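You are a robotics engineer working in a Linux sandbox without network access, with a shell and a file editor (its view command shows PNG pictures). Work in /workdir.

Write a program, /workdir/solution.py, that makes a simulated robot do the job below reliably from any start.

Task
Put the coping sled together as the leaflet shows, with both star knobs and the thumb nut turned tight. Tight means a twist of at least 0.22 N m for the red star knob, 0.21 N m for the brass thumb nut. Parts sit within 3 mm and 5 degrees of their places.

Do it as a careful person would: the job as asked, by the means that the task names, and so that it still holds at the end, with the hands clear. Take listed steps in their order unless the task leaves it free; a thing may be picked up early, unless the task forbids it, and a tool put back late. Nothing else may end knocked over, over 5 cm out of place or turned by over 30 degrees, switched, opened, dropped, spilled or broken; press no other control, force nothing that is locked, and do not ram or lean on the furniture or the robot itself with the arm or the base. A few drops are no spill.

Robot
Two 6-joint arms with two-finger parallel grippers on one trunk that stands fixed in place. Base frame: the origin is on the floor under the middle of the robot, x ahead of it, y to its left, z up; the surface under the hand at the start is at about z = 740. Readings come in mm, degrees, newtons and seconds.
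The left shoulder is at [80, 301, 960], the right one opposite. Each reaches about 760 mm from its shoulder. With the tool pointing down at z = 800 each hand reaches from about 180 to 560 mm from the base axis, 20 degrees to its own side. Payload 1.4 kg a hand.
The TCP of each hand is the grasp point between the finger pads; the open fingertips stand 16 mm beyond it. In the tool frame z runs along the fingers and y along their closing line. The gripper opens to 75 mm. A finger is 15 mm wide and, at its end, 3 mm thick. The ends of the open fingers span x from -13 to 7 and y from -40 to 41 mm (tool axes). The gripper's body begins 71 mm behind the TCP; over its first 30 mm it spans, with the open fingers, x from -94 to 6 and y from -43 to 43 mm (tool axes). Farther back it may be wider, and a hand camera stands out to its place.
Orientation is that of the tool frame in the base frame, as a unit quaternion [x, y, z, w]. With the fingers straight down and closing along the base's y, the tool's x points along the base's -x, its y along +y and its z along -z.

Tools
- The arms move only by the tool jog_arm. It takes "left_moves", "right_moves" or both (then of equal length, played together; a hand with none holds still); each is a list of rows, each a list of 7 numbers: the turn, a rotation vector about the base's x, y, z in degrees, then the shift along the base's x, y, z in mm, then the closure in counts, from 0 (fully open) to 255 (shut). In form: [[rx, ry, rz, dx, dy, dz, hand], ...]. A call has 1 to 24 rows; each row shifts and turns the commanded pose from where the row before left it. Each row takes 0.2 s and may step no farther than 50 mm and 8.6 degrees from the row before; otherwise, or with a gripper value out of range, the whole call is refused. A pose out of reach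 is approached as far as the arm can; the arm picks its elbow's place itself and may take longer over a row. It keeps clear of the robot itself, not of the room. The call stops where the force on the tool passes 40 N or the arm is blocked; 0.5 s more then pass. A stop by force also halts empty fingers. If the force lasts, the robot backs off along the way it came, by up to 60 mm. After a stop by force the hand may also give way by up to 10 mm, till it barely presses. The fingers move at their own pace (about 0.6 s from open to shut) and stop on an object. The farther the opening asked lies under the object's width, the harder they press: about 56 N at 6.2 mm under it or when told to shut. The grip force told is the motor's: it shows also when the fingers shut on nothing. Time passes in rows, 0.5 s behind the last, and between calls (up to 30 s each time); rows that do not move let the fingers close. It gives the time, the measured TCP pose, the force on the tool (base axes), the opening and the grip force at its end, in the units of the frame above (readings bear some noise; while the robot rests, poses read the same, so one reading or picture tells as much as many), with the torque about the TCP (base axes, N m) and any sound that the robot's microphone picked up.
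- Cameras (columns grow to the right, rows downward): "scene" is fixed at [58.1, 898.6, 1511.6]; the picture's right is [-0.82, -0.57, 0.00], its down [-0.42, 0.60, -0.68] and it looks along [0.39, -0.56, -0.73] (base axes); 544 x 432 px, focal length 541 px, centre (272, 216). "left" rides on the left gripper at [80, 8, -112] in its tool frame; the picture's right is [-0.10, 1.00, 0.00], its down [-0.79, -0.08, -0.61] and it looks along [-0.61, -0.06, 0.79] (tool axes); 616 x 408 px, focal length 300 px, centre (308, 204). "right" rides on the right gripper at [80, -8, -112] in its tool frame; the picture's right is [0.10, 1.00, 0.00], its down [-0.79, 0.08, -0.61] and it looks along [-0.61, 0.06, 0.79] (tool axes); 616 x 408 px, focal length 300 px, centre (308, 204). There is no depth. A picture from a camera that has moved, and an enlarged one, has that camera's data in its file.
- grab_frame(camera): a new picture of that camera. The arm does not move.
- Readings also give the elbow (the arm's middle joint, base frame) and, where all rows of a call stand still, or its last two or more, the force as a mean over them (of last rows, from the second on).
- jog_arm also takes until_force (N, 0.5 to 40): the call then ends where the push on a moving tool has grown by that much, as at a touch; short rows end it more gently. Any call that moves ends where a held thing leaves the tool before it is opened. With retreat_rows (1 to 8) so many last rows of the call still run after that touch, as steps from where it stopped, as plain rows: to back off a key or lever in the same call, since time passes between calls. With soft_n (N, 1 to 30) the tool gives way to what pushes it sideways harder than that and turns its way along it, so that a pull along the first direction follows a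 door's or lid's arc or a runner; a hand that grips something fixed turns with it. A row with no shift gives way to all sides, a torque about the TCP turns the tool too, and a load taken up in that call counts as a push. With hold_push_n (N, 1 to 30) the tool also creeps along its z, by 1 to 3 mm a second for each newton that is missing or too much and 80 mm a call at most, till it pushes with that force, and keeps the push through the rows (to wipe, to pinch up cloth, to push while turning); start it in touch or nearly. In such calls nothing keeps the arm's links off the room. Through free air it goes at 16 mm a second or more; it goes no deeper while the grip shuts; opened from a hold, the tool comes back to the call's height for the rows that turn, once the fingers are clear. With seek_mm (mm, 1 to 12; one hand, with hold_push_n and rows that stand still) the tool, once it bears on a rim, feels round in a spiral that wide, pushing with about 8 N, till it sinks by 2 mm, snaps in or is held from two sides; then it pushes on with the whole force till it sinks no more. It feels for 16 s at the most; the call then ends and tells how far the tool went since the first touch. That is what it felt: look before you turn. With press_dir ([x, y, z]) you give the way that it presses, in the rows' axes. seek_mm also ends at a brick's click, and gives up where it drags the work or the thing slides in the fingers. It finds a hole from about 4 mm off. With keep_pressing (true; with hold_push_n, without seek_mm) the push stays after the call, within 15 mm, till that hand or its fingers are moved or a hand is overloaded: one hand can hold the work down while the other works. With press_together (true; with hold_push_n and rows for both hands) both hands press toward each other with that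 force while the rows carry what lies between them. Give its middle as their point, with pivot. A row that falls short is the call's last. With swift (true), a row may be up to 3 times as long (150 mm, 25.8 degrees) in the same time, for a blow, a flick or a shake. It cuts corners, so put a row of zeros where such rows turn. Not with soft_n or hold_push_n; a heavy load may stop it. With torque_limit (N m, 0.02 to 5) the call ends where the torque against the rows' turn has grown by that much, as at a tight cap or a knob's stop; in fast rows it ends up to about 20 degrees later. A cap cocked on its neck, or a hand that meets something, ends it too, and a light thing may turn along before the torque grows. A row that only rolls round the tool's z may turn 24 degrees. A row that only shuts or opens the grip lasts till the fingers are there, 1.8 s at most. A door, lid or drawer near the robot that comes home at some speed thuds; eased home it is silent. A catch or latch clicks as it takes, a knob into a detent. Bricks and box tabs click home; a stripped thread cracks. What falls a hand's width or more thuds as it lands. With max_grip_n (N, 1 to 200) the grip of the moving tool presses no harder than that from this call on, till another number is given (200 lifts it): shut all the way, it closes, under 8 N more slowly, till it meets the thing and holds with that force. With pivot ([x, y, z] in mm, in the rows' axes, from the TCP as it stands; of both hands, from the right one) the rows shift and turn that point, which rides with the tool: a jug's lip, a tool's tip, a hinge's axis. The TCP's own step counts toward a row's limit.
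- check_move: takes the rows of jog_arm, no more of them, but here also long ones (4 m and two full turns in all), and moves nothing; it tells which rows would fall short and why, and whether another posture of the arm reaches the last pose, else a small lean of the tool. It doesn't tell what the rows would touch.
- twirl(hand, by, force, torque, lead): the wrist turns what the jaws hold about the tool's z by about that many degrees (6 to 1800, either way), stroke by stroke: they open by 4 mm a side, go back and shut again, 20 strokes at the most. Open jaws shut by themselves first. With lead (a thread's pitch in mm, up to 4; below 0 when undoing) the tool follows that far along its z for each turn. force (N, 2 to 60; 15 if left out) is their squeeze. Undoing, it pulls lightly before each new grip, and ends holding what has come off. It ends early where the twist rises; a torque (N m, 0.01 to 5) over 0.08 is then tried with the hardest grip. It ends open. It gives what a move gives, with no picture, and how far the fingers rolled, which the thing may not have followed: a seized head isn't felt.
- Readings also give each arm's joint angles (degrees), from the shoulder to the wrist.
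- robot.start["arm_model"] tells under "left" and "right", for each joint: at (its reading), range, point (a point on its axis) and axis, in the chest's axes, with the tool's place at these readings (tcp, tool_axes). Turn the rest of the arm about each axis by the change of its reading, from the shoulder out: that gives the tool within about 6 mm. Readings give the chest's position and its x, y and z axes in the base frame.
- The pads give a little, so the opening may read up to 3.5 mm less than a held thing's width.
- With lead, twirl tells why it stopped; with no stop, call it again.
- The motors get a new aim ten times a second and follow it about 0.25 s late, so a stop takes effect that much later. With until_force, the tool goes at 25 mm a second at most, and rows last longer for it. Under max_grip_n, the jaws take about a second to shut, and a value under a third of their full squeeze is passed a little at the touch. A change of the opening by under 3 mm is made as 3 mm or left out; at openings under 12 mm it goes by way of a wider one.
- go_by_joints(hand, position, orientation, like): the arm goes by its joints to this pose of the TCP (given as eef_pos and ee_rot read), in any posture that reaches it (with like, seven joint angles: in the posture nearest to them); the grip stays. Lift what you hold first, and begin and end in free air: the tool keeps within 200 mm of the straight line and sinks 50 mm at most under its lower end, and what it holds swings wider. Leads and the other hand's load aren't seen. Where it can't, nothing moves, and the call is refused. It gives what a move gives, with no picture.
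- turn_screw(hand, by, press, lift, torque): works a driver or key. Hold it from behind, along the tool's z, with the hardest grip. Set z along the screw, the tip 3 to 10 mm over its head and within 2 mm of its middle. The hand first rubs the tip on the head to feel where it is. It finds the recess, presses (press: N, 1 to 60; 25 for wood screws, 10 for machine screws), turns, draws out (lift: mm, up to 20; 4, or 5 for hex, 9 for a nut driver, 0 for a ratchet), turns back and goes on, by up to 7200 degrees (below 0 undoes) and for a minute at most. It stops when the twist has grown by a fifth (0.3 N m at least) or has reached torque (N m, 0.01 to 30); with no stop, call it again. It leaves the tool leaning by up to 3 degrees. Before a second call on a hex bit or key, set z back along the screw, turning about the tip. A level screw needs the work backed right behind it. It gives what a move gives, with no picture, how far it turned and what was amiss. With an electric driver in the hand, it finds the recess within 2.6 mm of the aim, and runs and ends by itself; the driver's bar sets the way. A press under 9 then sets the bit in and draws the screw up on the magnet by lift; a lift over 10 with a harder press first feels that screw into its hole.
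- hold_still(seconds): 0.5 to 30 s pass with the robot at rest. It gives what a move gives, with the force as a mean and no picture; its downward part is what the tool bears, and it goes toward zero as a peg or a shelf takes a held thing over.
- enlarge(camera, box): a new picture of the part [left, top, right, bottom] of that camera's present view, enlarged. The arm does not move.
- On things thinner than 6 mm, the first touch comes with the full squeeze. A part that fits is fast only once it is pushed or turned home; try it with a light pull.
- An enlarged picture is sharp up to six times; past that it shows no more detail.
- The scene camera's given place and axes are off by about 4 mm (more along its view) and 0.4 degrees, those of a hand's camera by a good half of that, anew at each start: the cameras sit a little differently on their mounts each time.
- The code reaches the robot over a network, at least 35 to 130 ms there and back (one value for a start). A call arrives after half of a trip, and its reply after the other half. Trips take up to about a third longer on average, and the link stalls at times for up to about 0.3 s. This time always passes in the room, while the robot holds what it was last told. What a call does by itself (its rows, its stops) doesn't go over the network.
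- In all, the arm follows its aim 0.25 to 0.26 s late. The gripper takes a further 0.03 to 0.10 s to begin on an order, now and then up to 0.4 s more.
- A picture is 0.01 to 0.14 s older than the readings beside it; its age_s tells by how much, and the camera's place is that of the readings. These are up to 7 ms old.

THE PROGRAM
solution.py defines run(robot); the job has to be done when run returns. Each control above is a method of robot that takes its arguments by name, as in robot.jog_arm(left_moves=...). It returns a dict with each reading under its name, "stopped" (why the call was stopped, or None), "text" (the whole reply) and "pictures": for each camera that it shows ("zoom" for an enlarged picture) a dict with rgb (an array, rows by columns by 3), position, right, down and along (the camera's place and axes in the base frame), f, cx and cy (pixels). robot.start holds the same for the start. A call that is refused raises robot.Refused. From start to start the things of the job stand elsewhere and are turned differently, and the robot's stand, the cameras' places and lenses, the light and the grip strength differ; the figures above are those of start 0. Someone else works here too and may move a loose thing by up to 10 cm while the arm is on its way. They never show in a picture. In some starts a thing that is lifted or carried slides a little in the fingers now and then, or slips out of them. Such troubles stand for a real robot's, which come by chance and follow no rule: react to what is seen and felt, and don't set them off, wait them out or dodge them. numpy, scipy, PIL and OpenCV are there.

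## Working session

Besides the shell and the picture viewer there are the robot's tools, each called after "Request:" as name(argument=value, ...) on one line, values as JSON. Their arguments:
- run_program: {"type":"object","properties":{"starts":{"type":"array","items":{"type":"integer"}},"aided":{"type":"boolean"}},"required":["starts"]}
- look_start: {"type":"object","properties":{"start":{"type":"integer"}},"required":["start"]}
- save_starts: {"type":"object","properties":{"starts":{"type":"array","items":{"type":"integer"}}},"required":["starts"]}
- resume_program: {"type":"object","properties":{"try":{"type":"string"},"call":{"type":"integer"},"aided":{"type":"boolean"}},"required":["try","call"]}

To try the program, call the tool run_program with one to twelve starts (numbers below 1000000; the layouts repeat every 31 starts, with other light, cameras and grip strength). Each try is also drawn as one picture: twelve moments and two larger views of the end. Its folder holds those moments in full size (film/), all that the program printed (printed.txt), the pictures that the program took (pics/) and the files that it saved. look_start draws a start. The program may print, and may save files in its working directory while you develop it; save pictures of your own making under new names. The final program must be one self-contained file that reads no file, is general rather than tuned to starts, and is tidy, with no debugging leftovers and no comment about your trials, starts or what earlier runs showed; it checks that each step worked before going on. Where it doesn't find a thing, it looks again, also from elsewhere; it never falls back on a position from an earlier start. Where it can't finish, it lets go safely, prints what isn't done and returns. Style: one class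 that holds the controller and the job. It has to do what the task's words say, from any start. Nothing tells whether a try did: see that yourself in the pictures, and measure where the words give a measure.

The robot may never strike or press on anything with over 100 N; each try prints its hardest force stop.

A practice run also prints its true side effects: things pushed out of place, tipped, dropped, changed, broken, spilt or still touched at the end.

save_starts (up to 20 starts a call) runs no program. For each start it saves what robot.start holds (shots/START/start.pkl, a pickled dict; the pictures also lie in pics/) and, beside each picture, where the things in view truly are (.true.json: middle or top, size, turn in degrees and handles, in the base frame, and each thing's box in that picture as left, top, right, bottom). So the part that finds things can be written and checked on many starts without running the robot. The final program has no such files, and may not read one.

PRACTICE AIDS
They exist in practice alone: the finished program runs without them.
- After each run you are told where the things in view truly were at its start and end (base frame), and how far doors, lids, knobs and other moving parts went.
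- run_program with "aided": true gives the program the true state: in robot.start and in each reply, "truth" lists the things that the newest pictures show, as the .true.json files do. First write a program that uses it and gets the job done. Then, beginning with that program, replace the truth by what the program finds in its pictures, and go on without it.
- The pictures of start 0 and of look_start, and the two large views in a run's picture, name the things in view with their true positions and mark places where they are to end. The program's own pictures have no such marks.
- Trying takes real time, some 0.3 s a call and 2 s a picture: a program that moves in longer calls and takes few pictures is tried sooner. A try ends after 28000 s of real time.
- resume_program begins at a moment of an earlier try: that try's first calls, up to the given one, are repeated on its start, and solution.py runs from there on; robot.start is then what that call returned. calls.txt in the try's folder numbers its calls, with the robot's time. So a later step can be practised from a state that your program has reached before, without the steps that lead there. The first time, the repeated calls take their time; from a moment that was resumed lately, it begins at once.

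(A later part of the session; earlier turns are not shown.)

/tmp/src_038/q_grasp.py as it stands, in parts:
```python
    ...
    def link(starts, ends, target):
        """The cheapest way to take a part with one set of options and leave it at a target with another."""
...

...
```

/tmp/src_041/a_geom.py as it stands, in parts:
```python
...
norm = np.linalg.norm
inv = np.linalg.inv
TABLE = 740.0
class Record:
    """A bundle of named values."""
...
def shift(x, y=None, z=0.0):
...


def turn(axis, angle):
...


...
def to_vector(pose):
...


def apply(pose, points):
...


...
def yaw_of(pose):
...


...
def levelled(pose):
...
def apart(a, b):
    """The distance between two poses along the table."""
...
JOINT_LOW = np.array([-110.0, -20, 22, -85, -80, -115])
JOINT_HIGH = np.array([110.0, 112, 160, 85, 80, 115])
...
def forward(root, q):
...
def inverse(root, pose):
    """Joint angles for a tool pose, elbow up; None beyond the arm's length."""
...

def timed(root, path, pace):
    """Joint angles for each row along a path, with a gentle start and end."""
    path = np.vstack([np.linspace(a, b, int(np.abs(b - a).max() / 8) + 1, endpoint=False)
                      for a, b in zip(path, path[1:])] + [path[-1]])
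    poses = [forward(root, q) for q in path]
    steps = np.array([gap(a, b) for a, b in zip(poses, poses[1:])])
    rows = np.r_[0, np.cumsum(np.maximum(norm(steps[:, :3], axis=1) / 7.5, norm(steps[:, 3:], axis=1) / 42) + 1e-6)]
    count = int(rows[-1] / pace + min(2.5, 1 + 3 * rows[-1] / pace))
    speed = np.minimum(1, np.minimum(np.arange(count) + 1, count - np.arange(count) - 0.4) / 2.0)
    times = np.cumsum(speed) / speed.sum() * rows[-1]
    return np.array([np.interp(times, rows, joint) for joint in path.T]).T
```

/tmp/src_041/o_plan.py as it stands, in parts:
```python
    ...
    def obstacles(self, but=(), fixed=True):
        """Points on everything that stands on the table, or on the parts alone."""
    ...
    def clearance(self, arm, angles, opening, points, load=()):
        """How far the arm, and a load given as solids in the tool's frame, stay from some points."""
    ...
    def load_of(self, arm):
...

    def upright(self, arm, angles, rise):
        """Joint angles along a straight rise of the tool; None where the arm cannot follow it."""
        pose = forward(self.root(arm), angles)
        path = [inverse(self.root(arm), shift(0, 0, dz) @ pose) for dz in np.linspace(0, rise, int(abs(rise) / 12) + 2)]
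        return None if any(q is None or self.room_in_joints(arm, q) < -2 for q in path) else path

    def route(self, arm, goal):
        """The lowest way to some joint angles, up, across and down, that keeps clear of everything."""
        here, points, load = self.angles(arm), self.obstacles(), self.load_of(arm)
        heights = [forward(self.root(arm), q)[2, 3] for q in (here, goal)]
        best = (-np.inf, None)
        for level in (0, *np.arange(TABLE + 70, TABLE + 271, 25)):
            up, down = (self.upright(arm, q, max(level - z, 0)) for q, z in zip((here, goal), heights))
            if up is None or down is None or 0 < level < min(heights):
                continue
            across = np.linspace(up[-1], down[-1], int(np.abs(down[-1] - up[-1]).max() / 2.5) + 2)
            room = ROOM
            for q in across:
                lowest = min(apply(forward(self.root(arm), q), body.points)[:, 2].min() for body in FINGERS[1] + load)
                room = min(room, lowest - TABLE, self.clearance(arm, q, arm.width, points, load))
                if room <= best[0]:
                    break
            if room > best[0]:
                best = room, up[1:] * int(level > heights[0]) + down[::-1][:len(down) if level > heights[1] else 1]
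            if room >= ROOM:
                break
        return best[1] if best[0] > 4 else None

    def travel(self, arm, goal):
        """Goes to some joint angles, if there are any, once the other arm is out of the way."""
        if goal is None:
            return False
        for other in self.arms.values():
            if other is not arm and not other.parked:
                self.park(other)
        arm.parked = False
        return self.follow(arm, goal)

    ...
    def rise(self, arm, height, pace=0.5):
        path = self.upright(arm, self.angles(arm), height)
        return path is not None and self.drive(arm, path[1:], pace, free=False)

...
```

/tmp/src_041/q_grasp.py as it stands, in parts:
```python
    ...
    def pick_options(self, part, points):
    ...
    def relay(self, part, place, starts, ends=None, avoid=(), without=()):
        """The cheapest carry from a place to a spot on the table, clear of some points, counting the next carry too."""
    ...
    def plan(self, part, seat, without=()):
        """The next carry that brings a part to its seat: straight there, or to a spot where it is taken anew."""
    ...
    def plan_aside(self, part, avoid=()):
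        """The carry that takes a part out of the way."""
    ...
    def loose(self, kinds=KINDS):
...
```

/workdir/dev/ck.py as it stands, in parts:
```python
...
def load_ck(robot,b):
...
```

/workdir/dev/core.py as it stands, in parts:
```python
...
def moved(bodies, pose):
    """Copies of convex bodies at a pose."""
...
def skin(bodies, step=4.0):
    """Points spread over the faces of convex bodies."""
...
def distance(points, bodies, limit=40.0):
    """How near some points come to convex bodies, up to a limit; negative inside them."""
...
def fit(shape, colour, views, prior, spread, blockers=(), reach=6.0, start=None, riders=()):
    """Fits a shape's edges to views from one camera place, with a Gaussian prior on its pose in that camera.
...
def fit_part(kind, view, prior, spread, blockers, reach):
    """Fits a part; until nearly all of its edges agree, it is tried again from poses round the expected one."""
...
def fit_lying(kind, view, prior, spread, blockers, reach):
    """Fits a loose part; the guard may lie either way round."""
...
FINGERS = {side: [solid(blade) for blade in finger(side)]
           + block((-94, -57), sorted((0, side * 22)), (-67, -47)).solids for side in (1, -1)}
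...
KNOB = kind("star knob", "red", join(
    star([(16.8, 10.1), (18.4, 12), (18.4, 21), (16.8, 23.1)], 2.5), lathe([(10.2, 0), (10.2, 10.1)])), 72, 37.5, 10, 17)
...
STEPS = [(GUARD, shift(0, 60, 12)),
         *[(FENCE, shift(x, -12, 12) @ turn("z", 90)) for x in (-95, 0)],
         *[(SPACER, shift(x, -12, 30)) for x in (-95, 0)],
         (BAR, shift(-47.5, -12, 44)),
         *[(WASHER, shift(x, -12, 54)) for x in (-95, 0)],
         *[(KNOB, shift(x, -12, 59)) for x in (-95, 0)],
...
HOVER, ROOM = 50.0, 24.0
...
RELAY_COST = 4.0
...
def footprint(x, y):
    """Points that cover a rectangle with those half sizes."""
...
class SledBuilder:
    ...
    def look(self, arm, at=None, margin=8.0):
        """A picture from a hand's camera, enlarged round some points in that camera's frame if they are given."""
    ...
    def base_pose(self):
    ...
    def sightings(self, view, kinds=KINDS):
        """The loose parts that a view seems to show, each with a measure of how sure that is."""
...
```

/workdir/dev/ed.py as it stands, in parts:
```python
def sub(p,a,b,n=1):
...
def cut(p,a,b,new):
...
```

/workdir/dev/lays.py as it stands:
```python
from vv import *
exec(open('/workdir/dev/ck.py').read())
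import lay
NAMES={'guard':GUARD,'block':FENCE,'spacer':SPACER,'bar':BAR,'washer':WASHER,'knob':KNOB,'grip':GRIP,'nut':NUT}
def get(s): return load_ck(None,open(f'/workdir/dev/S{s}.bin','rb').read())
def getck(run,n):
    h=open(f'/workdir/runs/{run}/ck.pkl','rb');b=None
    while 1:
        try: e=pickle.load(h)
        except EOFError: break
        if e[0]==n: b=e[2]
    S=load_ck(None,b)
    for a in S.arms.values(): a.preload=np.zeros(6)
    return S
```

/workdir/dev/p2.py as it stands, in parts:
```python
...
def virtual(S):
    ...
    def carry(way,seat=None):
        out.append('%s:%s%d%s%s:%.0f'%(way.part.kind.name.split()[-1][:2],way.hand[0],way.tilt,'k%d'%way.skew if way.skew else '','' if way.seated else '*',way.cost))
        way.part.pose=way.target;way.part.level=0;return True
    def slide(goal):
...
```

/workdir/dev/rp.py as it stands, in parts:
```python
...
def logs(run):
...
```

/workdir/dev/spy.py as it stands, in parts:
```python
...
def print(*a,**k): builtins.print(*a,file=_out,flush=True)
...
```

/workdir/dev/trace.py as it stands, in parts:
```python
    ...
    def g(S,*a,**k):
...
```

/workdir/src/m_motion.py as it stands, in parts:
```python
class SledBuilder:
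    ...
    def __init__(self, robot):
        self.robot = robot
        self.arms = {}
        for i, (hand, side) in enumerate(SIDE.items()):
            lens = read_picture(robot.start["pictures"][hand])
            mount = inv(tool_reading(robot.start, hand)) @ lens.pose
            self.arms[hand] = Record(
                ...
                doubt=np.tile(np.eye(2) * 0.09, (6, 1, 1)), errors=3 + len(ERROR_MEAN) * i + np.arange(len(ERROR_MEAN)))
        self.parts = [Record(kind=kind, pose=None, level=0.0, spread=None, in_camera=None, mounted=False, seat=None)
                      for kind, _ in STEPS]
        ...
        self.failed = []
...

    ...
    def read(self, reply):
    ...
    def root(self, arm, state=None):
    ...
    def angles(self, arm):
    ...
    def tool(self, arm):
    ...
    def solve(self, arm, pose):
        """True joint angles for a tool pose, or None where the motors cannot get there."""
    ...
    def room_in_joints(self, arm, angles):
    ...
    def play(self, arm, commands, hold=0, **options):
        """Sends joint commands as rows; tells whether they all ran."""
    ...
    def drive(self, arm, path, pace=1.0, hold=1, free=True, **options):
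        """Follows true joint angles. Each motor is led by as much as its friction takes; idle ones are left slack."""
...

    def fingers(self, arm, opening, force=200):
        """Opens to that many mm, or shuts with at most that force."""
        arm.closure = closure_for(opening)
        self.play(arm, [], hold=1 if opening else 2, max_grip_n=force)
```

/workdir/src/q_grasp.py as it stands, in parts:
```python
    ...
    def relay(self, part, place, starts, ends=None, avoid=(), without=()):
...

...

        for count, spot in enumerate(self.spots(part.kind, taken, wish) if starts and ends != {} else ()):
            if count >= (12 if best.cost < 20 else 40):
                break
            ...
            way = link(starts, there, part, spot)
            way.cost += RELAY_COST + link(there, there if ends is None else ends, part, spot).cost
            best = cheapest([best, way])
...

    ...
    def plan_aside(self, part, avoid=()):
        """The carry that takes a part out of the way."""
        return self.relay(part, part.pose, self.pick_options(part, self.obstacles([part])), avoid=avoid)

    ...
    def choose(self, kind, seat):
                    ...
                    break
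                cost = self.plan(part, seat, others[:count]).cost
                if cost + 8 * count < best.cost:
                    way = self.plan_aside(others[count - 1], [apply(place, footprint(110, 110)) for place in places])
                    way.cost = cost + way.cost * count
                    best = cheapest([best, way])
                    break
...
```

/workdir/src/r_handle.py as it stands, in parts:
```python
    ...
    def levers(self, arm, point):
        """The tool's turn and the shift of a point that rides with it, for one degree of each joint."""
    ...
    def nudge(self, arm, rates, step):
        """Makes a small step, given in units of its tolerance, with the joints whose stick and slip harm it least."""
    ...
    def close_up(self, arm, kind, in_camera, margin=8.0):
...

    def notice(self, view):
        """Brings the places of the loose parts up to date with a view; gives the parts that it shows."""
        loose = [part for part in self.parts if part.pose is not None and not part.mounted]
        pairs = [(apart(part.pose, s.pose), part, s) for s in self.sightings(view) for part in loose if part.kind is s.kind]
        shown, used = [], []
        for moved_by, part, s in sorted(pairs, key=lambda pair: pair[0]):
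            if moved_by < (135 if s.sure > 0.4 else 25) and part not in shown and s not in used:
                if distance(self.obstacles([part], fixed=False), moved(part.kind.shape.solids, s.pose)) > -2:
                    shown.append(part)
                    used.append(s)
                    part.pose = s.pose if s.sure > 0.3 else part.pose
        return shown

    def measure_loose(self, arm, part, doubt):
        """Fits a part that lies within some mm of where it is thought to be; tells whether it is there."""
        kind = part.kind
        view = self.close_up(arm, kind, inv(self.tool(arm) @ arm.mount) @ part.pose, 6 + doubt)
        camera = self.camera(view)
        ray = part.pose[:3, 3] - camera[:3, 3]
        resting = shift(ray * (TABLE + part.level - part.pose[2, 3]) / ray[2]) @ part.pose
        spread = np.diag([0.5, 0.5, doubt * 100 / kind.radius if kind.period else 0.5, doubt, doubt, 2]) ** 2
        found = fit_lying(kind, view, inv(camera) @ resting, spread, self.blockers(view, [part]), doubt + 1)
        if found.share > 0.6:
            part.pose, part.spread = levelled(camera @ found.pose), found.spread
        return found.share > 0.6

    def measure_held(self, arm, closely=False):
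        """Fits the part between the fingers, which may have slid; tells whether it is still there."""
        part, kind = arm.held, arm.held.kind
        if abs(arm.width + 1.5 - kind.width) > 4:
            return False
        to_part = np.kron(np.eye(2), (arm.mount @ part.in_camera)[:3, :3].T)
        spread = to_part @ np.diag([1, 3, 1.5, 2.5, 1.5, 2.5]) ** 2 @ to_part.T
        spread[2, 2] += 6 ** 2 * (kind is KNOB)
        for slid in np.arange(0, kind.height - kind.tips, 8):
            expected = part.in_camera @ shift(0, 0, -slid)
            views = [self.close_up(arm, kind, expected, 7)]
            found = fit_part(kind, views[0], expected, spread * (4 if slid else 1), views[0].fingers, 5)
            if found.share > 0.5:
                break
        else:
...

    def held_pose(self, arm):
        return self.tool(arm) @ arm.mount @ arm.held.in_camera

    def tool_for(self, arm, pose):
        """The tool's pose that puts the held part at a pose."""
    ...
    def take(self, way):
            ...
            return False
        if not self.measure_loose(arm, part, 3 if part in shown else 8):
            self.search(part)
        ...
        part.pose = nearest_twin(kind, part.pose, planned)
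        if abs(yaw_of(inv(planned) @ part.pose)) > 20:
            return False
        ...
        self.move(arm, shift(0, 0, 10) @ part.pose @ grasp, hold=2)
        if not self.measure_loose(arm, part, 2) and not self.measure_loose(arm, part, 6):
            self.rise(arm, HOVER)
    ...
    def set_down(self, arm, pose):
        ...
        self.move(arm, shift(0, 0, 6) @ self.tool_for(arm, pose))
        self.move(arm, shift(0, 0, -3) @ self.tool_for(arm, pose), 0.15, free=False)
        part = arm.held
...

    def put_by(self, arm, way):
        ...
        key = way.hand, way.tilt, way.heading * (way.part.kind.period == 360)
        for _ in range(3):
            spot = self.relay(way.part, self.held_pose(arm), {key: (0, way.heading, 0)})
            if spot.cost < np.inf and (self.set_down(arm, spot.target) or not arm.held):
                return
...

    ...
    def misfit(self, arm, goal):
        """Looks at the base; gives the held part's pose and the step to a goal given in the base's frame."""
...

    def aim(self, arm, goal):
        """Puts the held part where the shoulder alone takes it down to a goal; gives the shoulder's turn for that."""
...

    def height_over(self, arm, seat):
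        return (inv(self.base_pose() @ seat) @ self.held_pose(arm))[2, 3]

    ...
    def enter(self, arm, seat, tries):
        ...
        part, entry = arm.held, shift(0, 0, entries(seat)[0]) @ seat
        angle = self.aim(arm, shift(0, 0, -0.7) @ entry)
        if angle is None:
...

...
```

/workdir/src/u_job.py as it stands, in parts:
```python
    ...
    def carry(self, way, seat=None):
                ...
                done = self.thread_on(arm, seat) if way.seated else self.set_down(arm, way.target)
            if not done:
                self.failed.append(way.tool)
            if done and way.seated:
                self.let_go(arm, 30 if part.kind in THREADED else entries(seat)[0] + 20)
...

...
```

```bash
cd /workdir; cat > /tmp/e.py <<'E'
import sys;sys.path.insert(0,'/workdir/dev')
from ed import *
H='src/r_handle.py'
cut(H,'''    def notice(''','''    def held_pose''','''    def notice(self, view):
        """Brings the places of the loose parts up to date with a view; gives the parts that it shows."""
        pairs = [(apart(part.pose, s.pose), part, s) for s in self.sightings(view) for part in self.loose([s.kind])]
        shown, used = [], []
        for moved_by, part, s in sorted(pairs, key=lambda pair: pair[0]):
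            if moved_by < (135 if s.sure > 0.4 else 25) and part not in shown and s not in used:
                if distance(self.obstacles([part], fixed=False), moved(part.kind.shape.solids, s.pose)) > -2:
                    shown.append(part)
                    used.append(s)
                    if s.sure > 0.3 and (moved_by < 10 or self.fit_loose(view, part, 3).share < 0.8):
                        part.pose = s.pose
        return shown

    def fit_loose(self, view, part, doubt):
        """Fits a part that lies within some mm of where it is thought to be."""
        kind, camera = part.kind, self.camera(view)
        ray = part.pose[:3, 3] - camera[:3, 3]
        resting = shift(ray * (TABLE + part.level - part.pose[2, 3]) / ray[2]) @ part.pose
        spread = np.diag([0.5, 0.5, doubt * 100 / kind.radius if kind.period else 0.5, doubt, doubt, 2]) ** 2
        return fit_lying(kind, view, inv(camera) @ resting, spread, self.blockers(view, [part]), doubt + 1)

    def measure_loose(self, arm, part, *doubts):
        """Looks closely at a loose part, allowing for one doubt after another; tells whether it is there."""
        for doubt in doubts:
            view = self.close_up(arm, part.kind, inv(self.tool(arm) @ arm.mount) @ part.pose, 6 + doubt)
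            found = self.fit_loose(view, part, doubt)
            if found.share > 0.6 or found.share + found.ends > 1.2:
                part.pose, part.spread = levelled(self.camera(view) @ found.pose), found.spread
                return True
        return False

    def measure_held(self, arm, closely=False):
        """Fits the part between the fingers, which may have slid; tells whether it is still there."""
        part, kind = arm.held, arm.held.kind
        if abs(arm.width + 1.5 - kind.width) > 4:
            return False
        to_part = np.kron(np.eye(2), (arm.mount @ part.in_camera)[:3, :3].T)
        spread = to_part @ np.diag([1, 3, 1.5, 2.5, 1.5, 2.5]) ** 2 @ to_part.T
        spread[2, 2] += 6 ** 2 * (kind is KNOB)
        best = Record(share=0.0)
        for slid in np.arange(0, kind.height - kind.tips, 8):
            expected = part.in_camera @ shift(0, 0, -slid)
            view = self.close_up(arm, kind, expected, 7)
            blockers = self.blockers(view, [part])
            found = fit_part(kind, view, expected, spread * (4 if slid else 1), blockers, 5)
            if found.share > best.share + 0.1:
                best, views = found, [view]
            if best.share > 0.75:
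                break
        if best.share < 0.5:
            return False
        if closely and kind.period > 100:
            thirds = np.array_split(kind.skin[np.argsort(kind.skin[:, 0])], 3)
            views = [self.look(arm, apply(best.pose, third), 2) for third in thirds]
        change = to_vector(inv(part.in_camera) @ best.pose)
        if norm(change[[3, 5]]) < 2.5 and norm(change[:2]) < 2:
            found = fit(kind.shape, kind.rim, views, part.in_camera, part.spread + spread * 0.01, blockers, 1.5, best.pose)
        else:
            found = fit(kind.shape, kind.rim, views, best.pose, spread, blockers, 1.5)
        part.in_camera, part.spread = found.pose, found.spread
        return True

''')
sub(H,'''self.measure_loose(arm, part, 3 if part in shown else 8):''','''self.measure_loose(arm, part, 3 if part in shown else 8, 16):''')
sub(H,'''if not self.measure_loose(arm, part, 2) and not self.measure_loose(arm, part, 6):''','''if not self.measure_loose(arm, part, 2, 6):''')
sub(H,'''if abs(yaw_of(inv(planned) @ part.pose)) > 20:''','''if abs(yaw_of(inv(planned) @ part.pose)) > 20 or apart(part.pose, planned) > 25:''')
sub(H,'''shift(0, 0, -3) @ self.tool_for(arm, pose), 0.15''','''shift(0, 0, -1) @ self.tool_for(arm, pose), 0.15''')
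cut(H,'''    def aim(''','''    def height_over''','''    def aim(self, arm, goal, wait):
        """Holds the part about wait mm over a goal, where the shoulder alone takes it down; gives that turn."""
        span = arm.held.kind.span
        tolerance = np.array([1.2, 1.2, 20 / max(span, 3), 0.4, 0.4, 2.5])
        for tries in range(12):
            here, step = self.misfit(arm, goal)
            if here is None:
                return None
            rates = self.levers(arm, here[:3, 3])
            arc = rates[:, 1] / rates[5, 1]
            rest = step - arc * step[5]
            miss = norm(rest[3:5]) + span * np.radians(abs(rest[2]))
            if miss > 0.6 + 0.07 * tries or norm(rest[:2]) > 2.5 or step[5] > -1.5:
                rates[:5] -= np.outer(arc[:5], rates[5])
                self.nudge(arm, rates / tolerance[:, None], np.r_[rest[:5], step[5] + wait] / tolerance)
            elif step[5] < -1.5 * wait:
                self.drive(arm, [self.angles(arm) + (0, (step[5] + wait - 1) / rates[5, 1], 0, 0, 0, 0)], hold=2)
            else:
                return step[5] / rates[5, 1]
        return None

''')
sub(H,'''shift(0, 0, -0.7) @ entry)''','''shift(0, 0, -0.7) @ entry, 4.5 if tries else 7)''')
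sub('src/m_motion.py','''        self.play(arm, [], hold=1 if opening else 2, max_grip_n=force)''','''        for _ in range(3):
            if self.play(arm, [], hold=1 if opening else 2):
                break''')
sub('src/m_motion.py','''    def fingers(self, arm, opening, force=200):
        """Opens to that many mm, or shuts with at most that force."""''','''    def fingers(self, arm, opening):
        """Opens to that many mm, or shuts."""''')
sub('src/m_motion.py','''mounted=False, seat=None)''','''mounted=False, seat=None, moves=0)''')
P='src/o_plan.py'
cut(P,'''    def upright(''','''    def travel''','''    def upright(self, arm, angles, rise):
        """Joint angles along a straight rise of the tool, as far as the arm can follow it."""
        pose, path = forward(self.root(arm), angles), [angles]
        for dz in np.linspace(0, rise, int(rise / 12) + 2)[1:] if rise > 0 else ():
            q = inverse(self.root(arm), shift(0, 0, dz) @ pose)
            if q is None or self.room_in_joints(arm, q) < -2:
                break
            path.append(q)
        return path

    def route(self, arm, goal):
        """The lowest way to some joint angles, up, across and down, that keeps clear of everything.

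        Where the tool cannot rise straight up far enough, the shoulder lifts it on the way across.
        """
        here, points, load = self.angles(arm), self.obstacles(), self.load_of(arm)
        heights = [forward(self.root(arm), q)[2, 3] for q in (here, goal)]
        levels = [0, *(level for level in TABLE + np.arange(70, 271, 25) if level > min(heights))]
        best = (-np.inf, None)
        for level, lift in [*product(levels, [0]), *product([TABLE + 170], (8, 16, 24, 32))]:
            up, down = (self.upright(arm, q, level - z) for q, z in zip((here, goal), heights))
            bends = np.linspace(up[-1], down[-1], 6)[[1, 4]] - (0, lift, 0, 0, 0, 0)
            across = [up[-1], *(bends.clip(JOINT_LOW, JOINT_HIGH) if lift else ()), down[-1]]
            room = ROOM
            for q in subdivided(across, 2.5):
                lowest = min(apply(forward(self.root(arm), q), body.points)[:, 2].min() for body in FINGERS[1] + load)
                room = min(room, lowest - TABLE, self.clearance(arm, q, arm.width, points, load))
                if room <= best[0]:
                    break
            if room > best[0] + 0.5:
                best = room, up[1:] + across[1:-1] + down[::-1]
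            if room >= ROOM:
                break
        return best[1] if best[0] > 4 else None

''')
sub(P,'''        return path is not None and self.drive(arm, path[1:], pace, free=False)''','''        return len(path) > 1 and self.drive(arm, path[1:], pace, free=False)''')
sub('src/a_geom.py','''def timed(root, path, pace):
    """Joint angles for each row along a path, with a gentle start and end."""
    path = np.vstack([np.linspace(a, b, int(np.abs(b - a).max() / 8) + 1, endpoint=False)
                      for a, b in zip(path, path[1:])] + [path[-1]])
''','''def subdivided(path, step):
    """Joint angles along a path, at most a step apart."""
    return np.vstack([np.linspace(a, b, int(np.abs(b - a).max() / step) + 1, endpoint=False)
                      for a, b in zip(path, path[1:])] + [path[-1]])


def timed(root, path, pace):
    """Joint angles for each row along a path, with a gentle start and end."""
    path = subdivided(path, 8)
''')
G='src/q_grasp.py'
sub(G,'''(12 if best.cost < 20 else 40)''','''(12 if best.cost < 20 else 40 if best.cost < np.inf else 120)''')
sub(G,'''way.cost += RELAY_COST + link(''','''way.cost += RELAY_COST * (1 + part.moves) + link(''')
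sub(G,'''        return self.relay(part, part.pose, self.pick_options(part, self.obstacles([part])), avoid=avoid)''','''        starts = self.pick_options(part, self.obstacles([part]))
        return self.relay(part, part.pose, starts, avoid=[apply(part.pose, footprint(30, 30)), *avoid])''')
sub(G,'''                cost = self.plan(part, seat, others[:count]).cost
                if cost + 8 * count < best.cost:
                    way = self.plan_aside(others[count - 1], [apply(place, footprint(110, 110)) for place in places])
                    way.cost = cost + way.cost * count
''','''                then = self.plan(part, seat, others[:count])
                if then.cost + 8 * count < best.cost:
                    needed = [apply(place, footprint(110, 110)) for place in (*places, then.target)]
                    way = self.plan_aside(others[count - 1], needed)
                    way.cost = then.cost + way.cost * count
''')
sub('src/u_job.py','''            if not done:
                self.failed.append(way.tool)
''','''            part.moves += done
            if not done:
                self.failed.append(way.tool)
''')
sub('dev/p2.py',"way.part.pose=way.target;","way.part.moves+=1;way.part.pose=way.target;")
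sub('dev/lays.py',"def get(s): return load_ck(None,open(f'/workdir/dev/S{s}.bin','rb').read())","def fix(S):\n    for a in S.arms.values(): a.preload=np.zeros(6)\n    for p in S.parts: p.__dict__.setdefault('moves',0)\n    return S\ndef get(s): return fix(load_ck(None,open(f'/workdir/dev/S{s}.bin','rb').read()))")
sub('dev/lays.py',"    S=load_ck(None,b)\n","    S=fix(load_ck(None,b))\n")
E
python3 /tmp/e.py; grep -n "max_grip\|fingers(.*,.*,.*)" src/*.py | head; cat > dev/x.py <<'E'
from p2 import *
from rp import logs
S=getck('042_start37',36);t=time.time();print(virtual(S),time.time()-t)
seat=STEPS[0][1]
for run,n in(('042_start31',50),('042_start35',63)):
    S=getck(run,36 if '31' in run else 50);e=logs(run)[n];a=S.arms[e['h']]
    S.state=e['state'];a.q,a.way,a.width=e['q'],e['way'],e['width'];g=S.parts[0];g.pose=None;g.in_camera=e['parts'][0]['in_camera'];a.held=g
    goal=S.solve(a,S.tool_for(a,S.base_pose()@shift(0,0,22+12)@seat));t=time.time()
    r=S.route(a,goal);print(run,time.time()-t,r and np.array(r).round().astype(int).tolist())
E
dev/py dev/x.py
```

```text
src/m_motion.py:157:    def fingers(self, arm, opening):
SLIDE(-80,40,-0) | bl:l15*:38 bl:l15*:29 gu:l25*:18 gu:l15k15:9 bl:l15:3 bl:l15:3 sp:l15:3 sp:l35:8 ba:l15:2 wa:l25:4 wa:l35:7 kn:r15*:8 kn:l15:2(l15/216) kn:r15*:9 kn:l15:2(l15/216) gr:r15*:9 gr:l15:3 nu:r35:13(l15/210) 38.62848997116089
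042_start31 0.7641093730926514 [[22, 62, 49, 36, -6, -10], [22, 62, 47, 38, -6, -10], [22, 62, 45, 40, -6, -10], [22, 62, 43, 42, -6, -10], [22, 62, 40, 45, -6, -10], [22, 62, 37, 48, -6, -10], [22, 63, 33, 51, -6, -10], [22, 64, 27, 55, -6, -10], [14, 39, 32, 60, 2, 14], [-7, 36, 44, 78, 26, 83], [-15, 59, 48, 83, 34, 106], [-15, 59, 50, 81, 34, 106], [-15, 59, 52, 79, 34, 106], [-15, 60, 54, 77, 34, 106]]
042_start35 0.8387918472290039 [[10, 74, 21, 78, 12, 50], [3, 55, 23, 80, 6, 26], [-18, 48, 26, 85, -9, -48], [-25, 62, 27, 88, -14, -73], [-25, 60, 34, 83, -14, -73], [-25, 58, 38, 79, -14, -73], [-25, 58, 42, 76, -14, -73], [-25, 58, 45, 73, -14, -73], [-25, 58, 48, 71, -14, -73], [-25, 58, 50, 68, -14, -73], [-25, 58, 52, 66, -14, -73], [-25, 58, 54, 64, -14, -73]]
```

```bash
cd /workdir && wc -l src/*.py && cat src/m_motion.py
```

```text
   197 src/a_geom.py
   128 src/b_shape.py
   299 src/c_vis.py
   201 src/d_models.py
   162 src/m_motion.py
   125 src/n_sight.py
    88 src/o_plan.py
   117 src/p_survey.py
   118 src/q_grasp.py
   322 src/r_handle.py
   105 src/s_screw.py
    90 src/t_arrange.py
    77 src/u_job.py
  2029 total


class SledBuilder:
    """The controller of both arms and the job that they do."""

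    def __init__(self, robot):
        self.robot = robot
        self.arms = {}
        for i, (hand, side) in enumerate(SIDE.items()):
            lens = read_picture(robot.start["pictures"][hand])
            mount = inv(tool_reading(robot.start, hand)) @ lens.pose
            self.arms[hand] = Record(
                name=hand, root=shift(60, side * 300, 960), lens=lens, told_mount=mount, mount=mount,
                wood=wood_colour([lens]), closure=0, held=None, parked=False, way=np.zeros(6), preload=np.zeros(6), friction=np.c_[np.zeros(6), FRICTION],
                doubt=np.tile(np.eye(2) * 0.09, (6, 1, 1)), errors=3 + len(ERROR_MEAN) * i + np.arange(len(ERROR_MEAN)))
        self.parts = [Record(kind=kind, pose=None, level=0.0, spread=None, in_camera=None, mounted=False, seat=None, moves=0)
                      for kind, _ in STEPS]
        self.base, self.table, self.fixtures = False, None, {"trunk": (on_table(0, 0), TRUNK_SKIN)}
        self.failed = []
        self.read(robot.start)
        self.state = np.r_[np.zeros(3), ERROR_MEAN, ERROR_MEAN]
        self.covariance = np.diag(np.r_[60, 60, 10, ERROR_SPREAD, ERROR_SPREAD] ** 2)
        for arm in self.arms.values():
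            self.trust_start(arm)

    # ------------------------------------------------------------ readings and their errors

    def read(self, reply):
        for hand, arm in self.arms.items():
            j, s = reply[hand + "_joint angles"], SIDE[hand]
            arm.q = refine(arm.root, [-s * j[0], j[1], j[3], j[4], s * (j[5] - 90), s * j[6]], tool_reading(reply, hand))
            arm.width = reply[hand + "_width"]
            arm.force = np.array(reply[hand + "_contact_force"])
        return reply

    def correction(self, arm, q, way, state=None):
        """What the links' true angles have beyond the motors' readings: offset, play and sag."""
        errors = (self.state if state is None else state)[arm.errors]
        load = weight_on_joints(q)
        return errors[:6] - errors[6:12] * way + np.array([0, errors[12] * load[0], 0, errors[13] * load[1], 0, 0])

    def root(self, arm, state=None):
        errors = (self.state if state is None else state)[arm.errors]
        return arm.root @ from_vector(np.r_[errors[14:16], 0, errors[16:]])

    def true_pose(self, arm, q, way, state=None):
        return forward(self.root(arm, state), q + self.correction(arm, q, way, state))

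    def angles(self, arm):
        return arm.q + self.correction(arm, arm.q, arm.way)

    def tool(self, arm):
        return self.true_pose(arm, arm.q, arm.way)

    def rates(self, arm, function):
        """How a function of the state changes with the base's pose and with an arm's errors."""
        here = function(self.state)
        rates = np.zeros((len(here), len(self.state)))
        for i in (0, 1, 2, *arm.errors):
            rates[:, i] = (function(self.state + 0.01 * np.eye(len(self.state))[i]) - here) / 0.01
        return rates

    def update(self, rates, surprise, spread, left):
        """Corrects the state by a measurement that had that spread beforehand and has that much left."""
        gain = self.covariance @ rates.T @ inv(spread)
        self.state = self.state + gain @ surprise
        self.covariance = self.covariance - gain @ (spread - left) @ gain.T

    def trust_start(self, arm):
        """In its start posture an arm's grasp point is close to where it is read."""
        def miss(state):
            return gap(forward(arm.root, arm.q), self.true_pose(arm, arm.q, arm.way, state))[3:]

        rates = self.rates(arm, miss)
        self.update(rates, -miss(self.state), rates @ self.covariance @ rates.T + np.eye(3) * 2 ** 2, 0)

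    def solve(self, arm, pose):
        """True joint angles for a tool pose, or None where the motors cannot get there."""
        angles = inverse(self.root(arm), pose)
        return angles if angles is not None and self.room_in_joints(arm, angles) > 0 else None

    def room_in_joints(self, arm, angles):
        q = angles - self.state[arm.errors[:6]]
        return np.minimum(q - JOINT_LOW, JOINT_HIGH - q).min()

    # ------------------------------------------------------------ motion

    def take_over(self, arm):
        """Makes the robot's commanded pose a known one: the pose that is read."""
        pose, q, s = forward(arm.root, arm.q), arm.q, SIDE[arm.name]
        arm.command = q.copy()
        with suppress(self.robot.Refused):
            self.read(self.robot.go_by_joints(
                hand=arm.name, position=pose[:3, 3].tolist(),
                orientation=Rotation.from_matrix(pose[:3, :3]).as_quat().tolist(),
                like=[float(a) for a in (-s * q[0], q[1], 0, q[2], q[3], 90 + s * q[4], s * q[5])]))

    def play(self, arm, commands, hold=0, **options):
        """Sends joint commands as rows; tells whether they all ran."""
        rows, scale = [], 3 if options.get("swift") else 1
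        for command in commands:
            start = arm.command
            step = gap(forward(arm.root, start), forward(arm.root, command))
            count = int(max(norm(step[:3]) / 8.2, norm(step[3:]) / 47) / scale) + 1
            poses = [forward(arm.root, q) for q in np.linspace(start, command, count + 1)]
            rows += [[*map(float, gap(a, b)), arm.closure] for a, b in zip(poses, poses[1:])]
            arm.command = command
        rows += [[0.0] * 6 + [arm.closure]] * hold
        for i in range(0, len(rows), 24):
            reply = self.read(self.robot.jog_arm(**{arm.name + "_moves": rows[i:i + 24]}, **options))
            dropped = arm.held and arm.width < arm.held.kind.width / 2
            if dropped or reply["stopped"] or "out of reach" in reply["text"]:
                self.take_over(arm)
                if dropped:
                    raise InterruptedError(f"the {arm.held.kind.name} has slipped out")
                return False
        return True

    def drive(self, arm, path, pace=1.0, hold=1, free=True, **options):
        """Follows true joint angles. Each motor is led by as much as its friction takes; idle ones are left slack."""
        before, here, way = arm.q, self.angles(arm), np.zeros(6)
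        commands, command, travel = [], arm.q + self.trail(arm, arm.q, 0), np.zeros(6)
        for angles in timed(arm.root, [here, *path], pace):
            moving = np.abs(angles - here) > 0.04
            travel = np.where(moving & (np.sign(angles - here) != way), 0, travel) + np.abs(angles - here) * moving
            way, here = np.where(moving, np.sign(angles - here), way), np.where(moving, angles, here)
            led = here - self.correction(arm, here, way) + self.trail(arm, here, way)
            command = np.where(moving, led, command).clip(JOINT_LOW - LEAD_ROOM, JOINT_HIGH + LEAD_ROOM)
            commands.append(command)
        done = self.play(arm, commands, hold, **options)
        change = arm.q - before
        arm.way = np.where(travel > 1, way, (arm.way + change / ERROR_MEAN[6:12]).clip(-1, 1))
        self.age_calibration(arm, np.abs(change))
        if done and free:
            self.learn_friction(arm, np.abs(change), way)
        return done

    @staticmethod
    def trail(arm, q, way):
        """How far the joints stay behind their commands when they slide that way."""
        return arm.preload + arm.friction[:, 0] + arm.friction[:, 1] * friction_scale(q) * way

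    def learn_friction(self, arm, change, way):
        """Updates each joint's bias and friction from how far it rests behind its command."""
        for j in np.flatnonzero(way):
            doubt = arm.doubt[j] + np.eye(2) * (0.05 ** 2 + min(change[j] * 0.008, 0.15) ** 2)
            h = np.array([1, way[j] * friction_scale(arm.q)[j]])
            gain = doubt @ h / (h @ doubt @ h + (0.17 if change[j] > 0.08 else 0.05) ** 2)
            arm.friction[j] += gain * np.clip(arm.command[j] - arm.q[j] - h @ arm.friction[j], -0.7, 0.7)
            arm.friction[j] = arm.friction[j].clip((-1.5, 0.15), (1.5, 3.0))
            arm.doubt[j] = doubt - np.outer(gain, h @ doubt)

    def age_calibration(self, arm, moved):
        offsets = arm.errors[:6]
        self.covariance[offsets, offsets] += np.minimum(0.02 + 0.003 * moved, 0.08) ** 2

    def fingers(self, arm, opening):
        """Opens to that many mm, or shuts."""
        arm.closure = closure_for(opening)
        for _ in range(3):
            if self.play(arm, [], hold=1 if opening else 2):
                break
```

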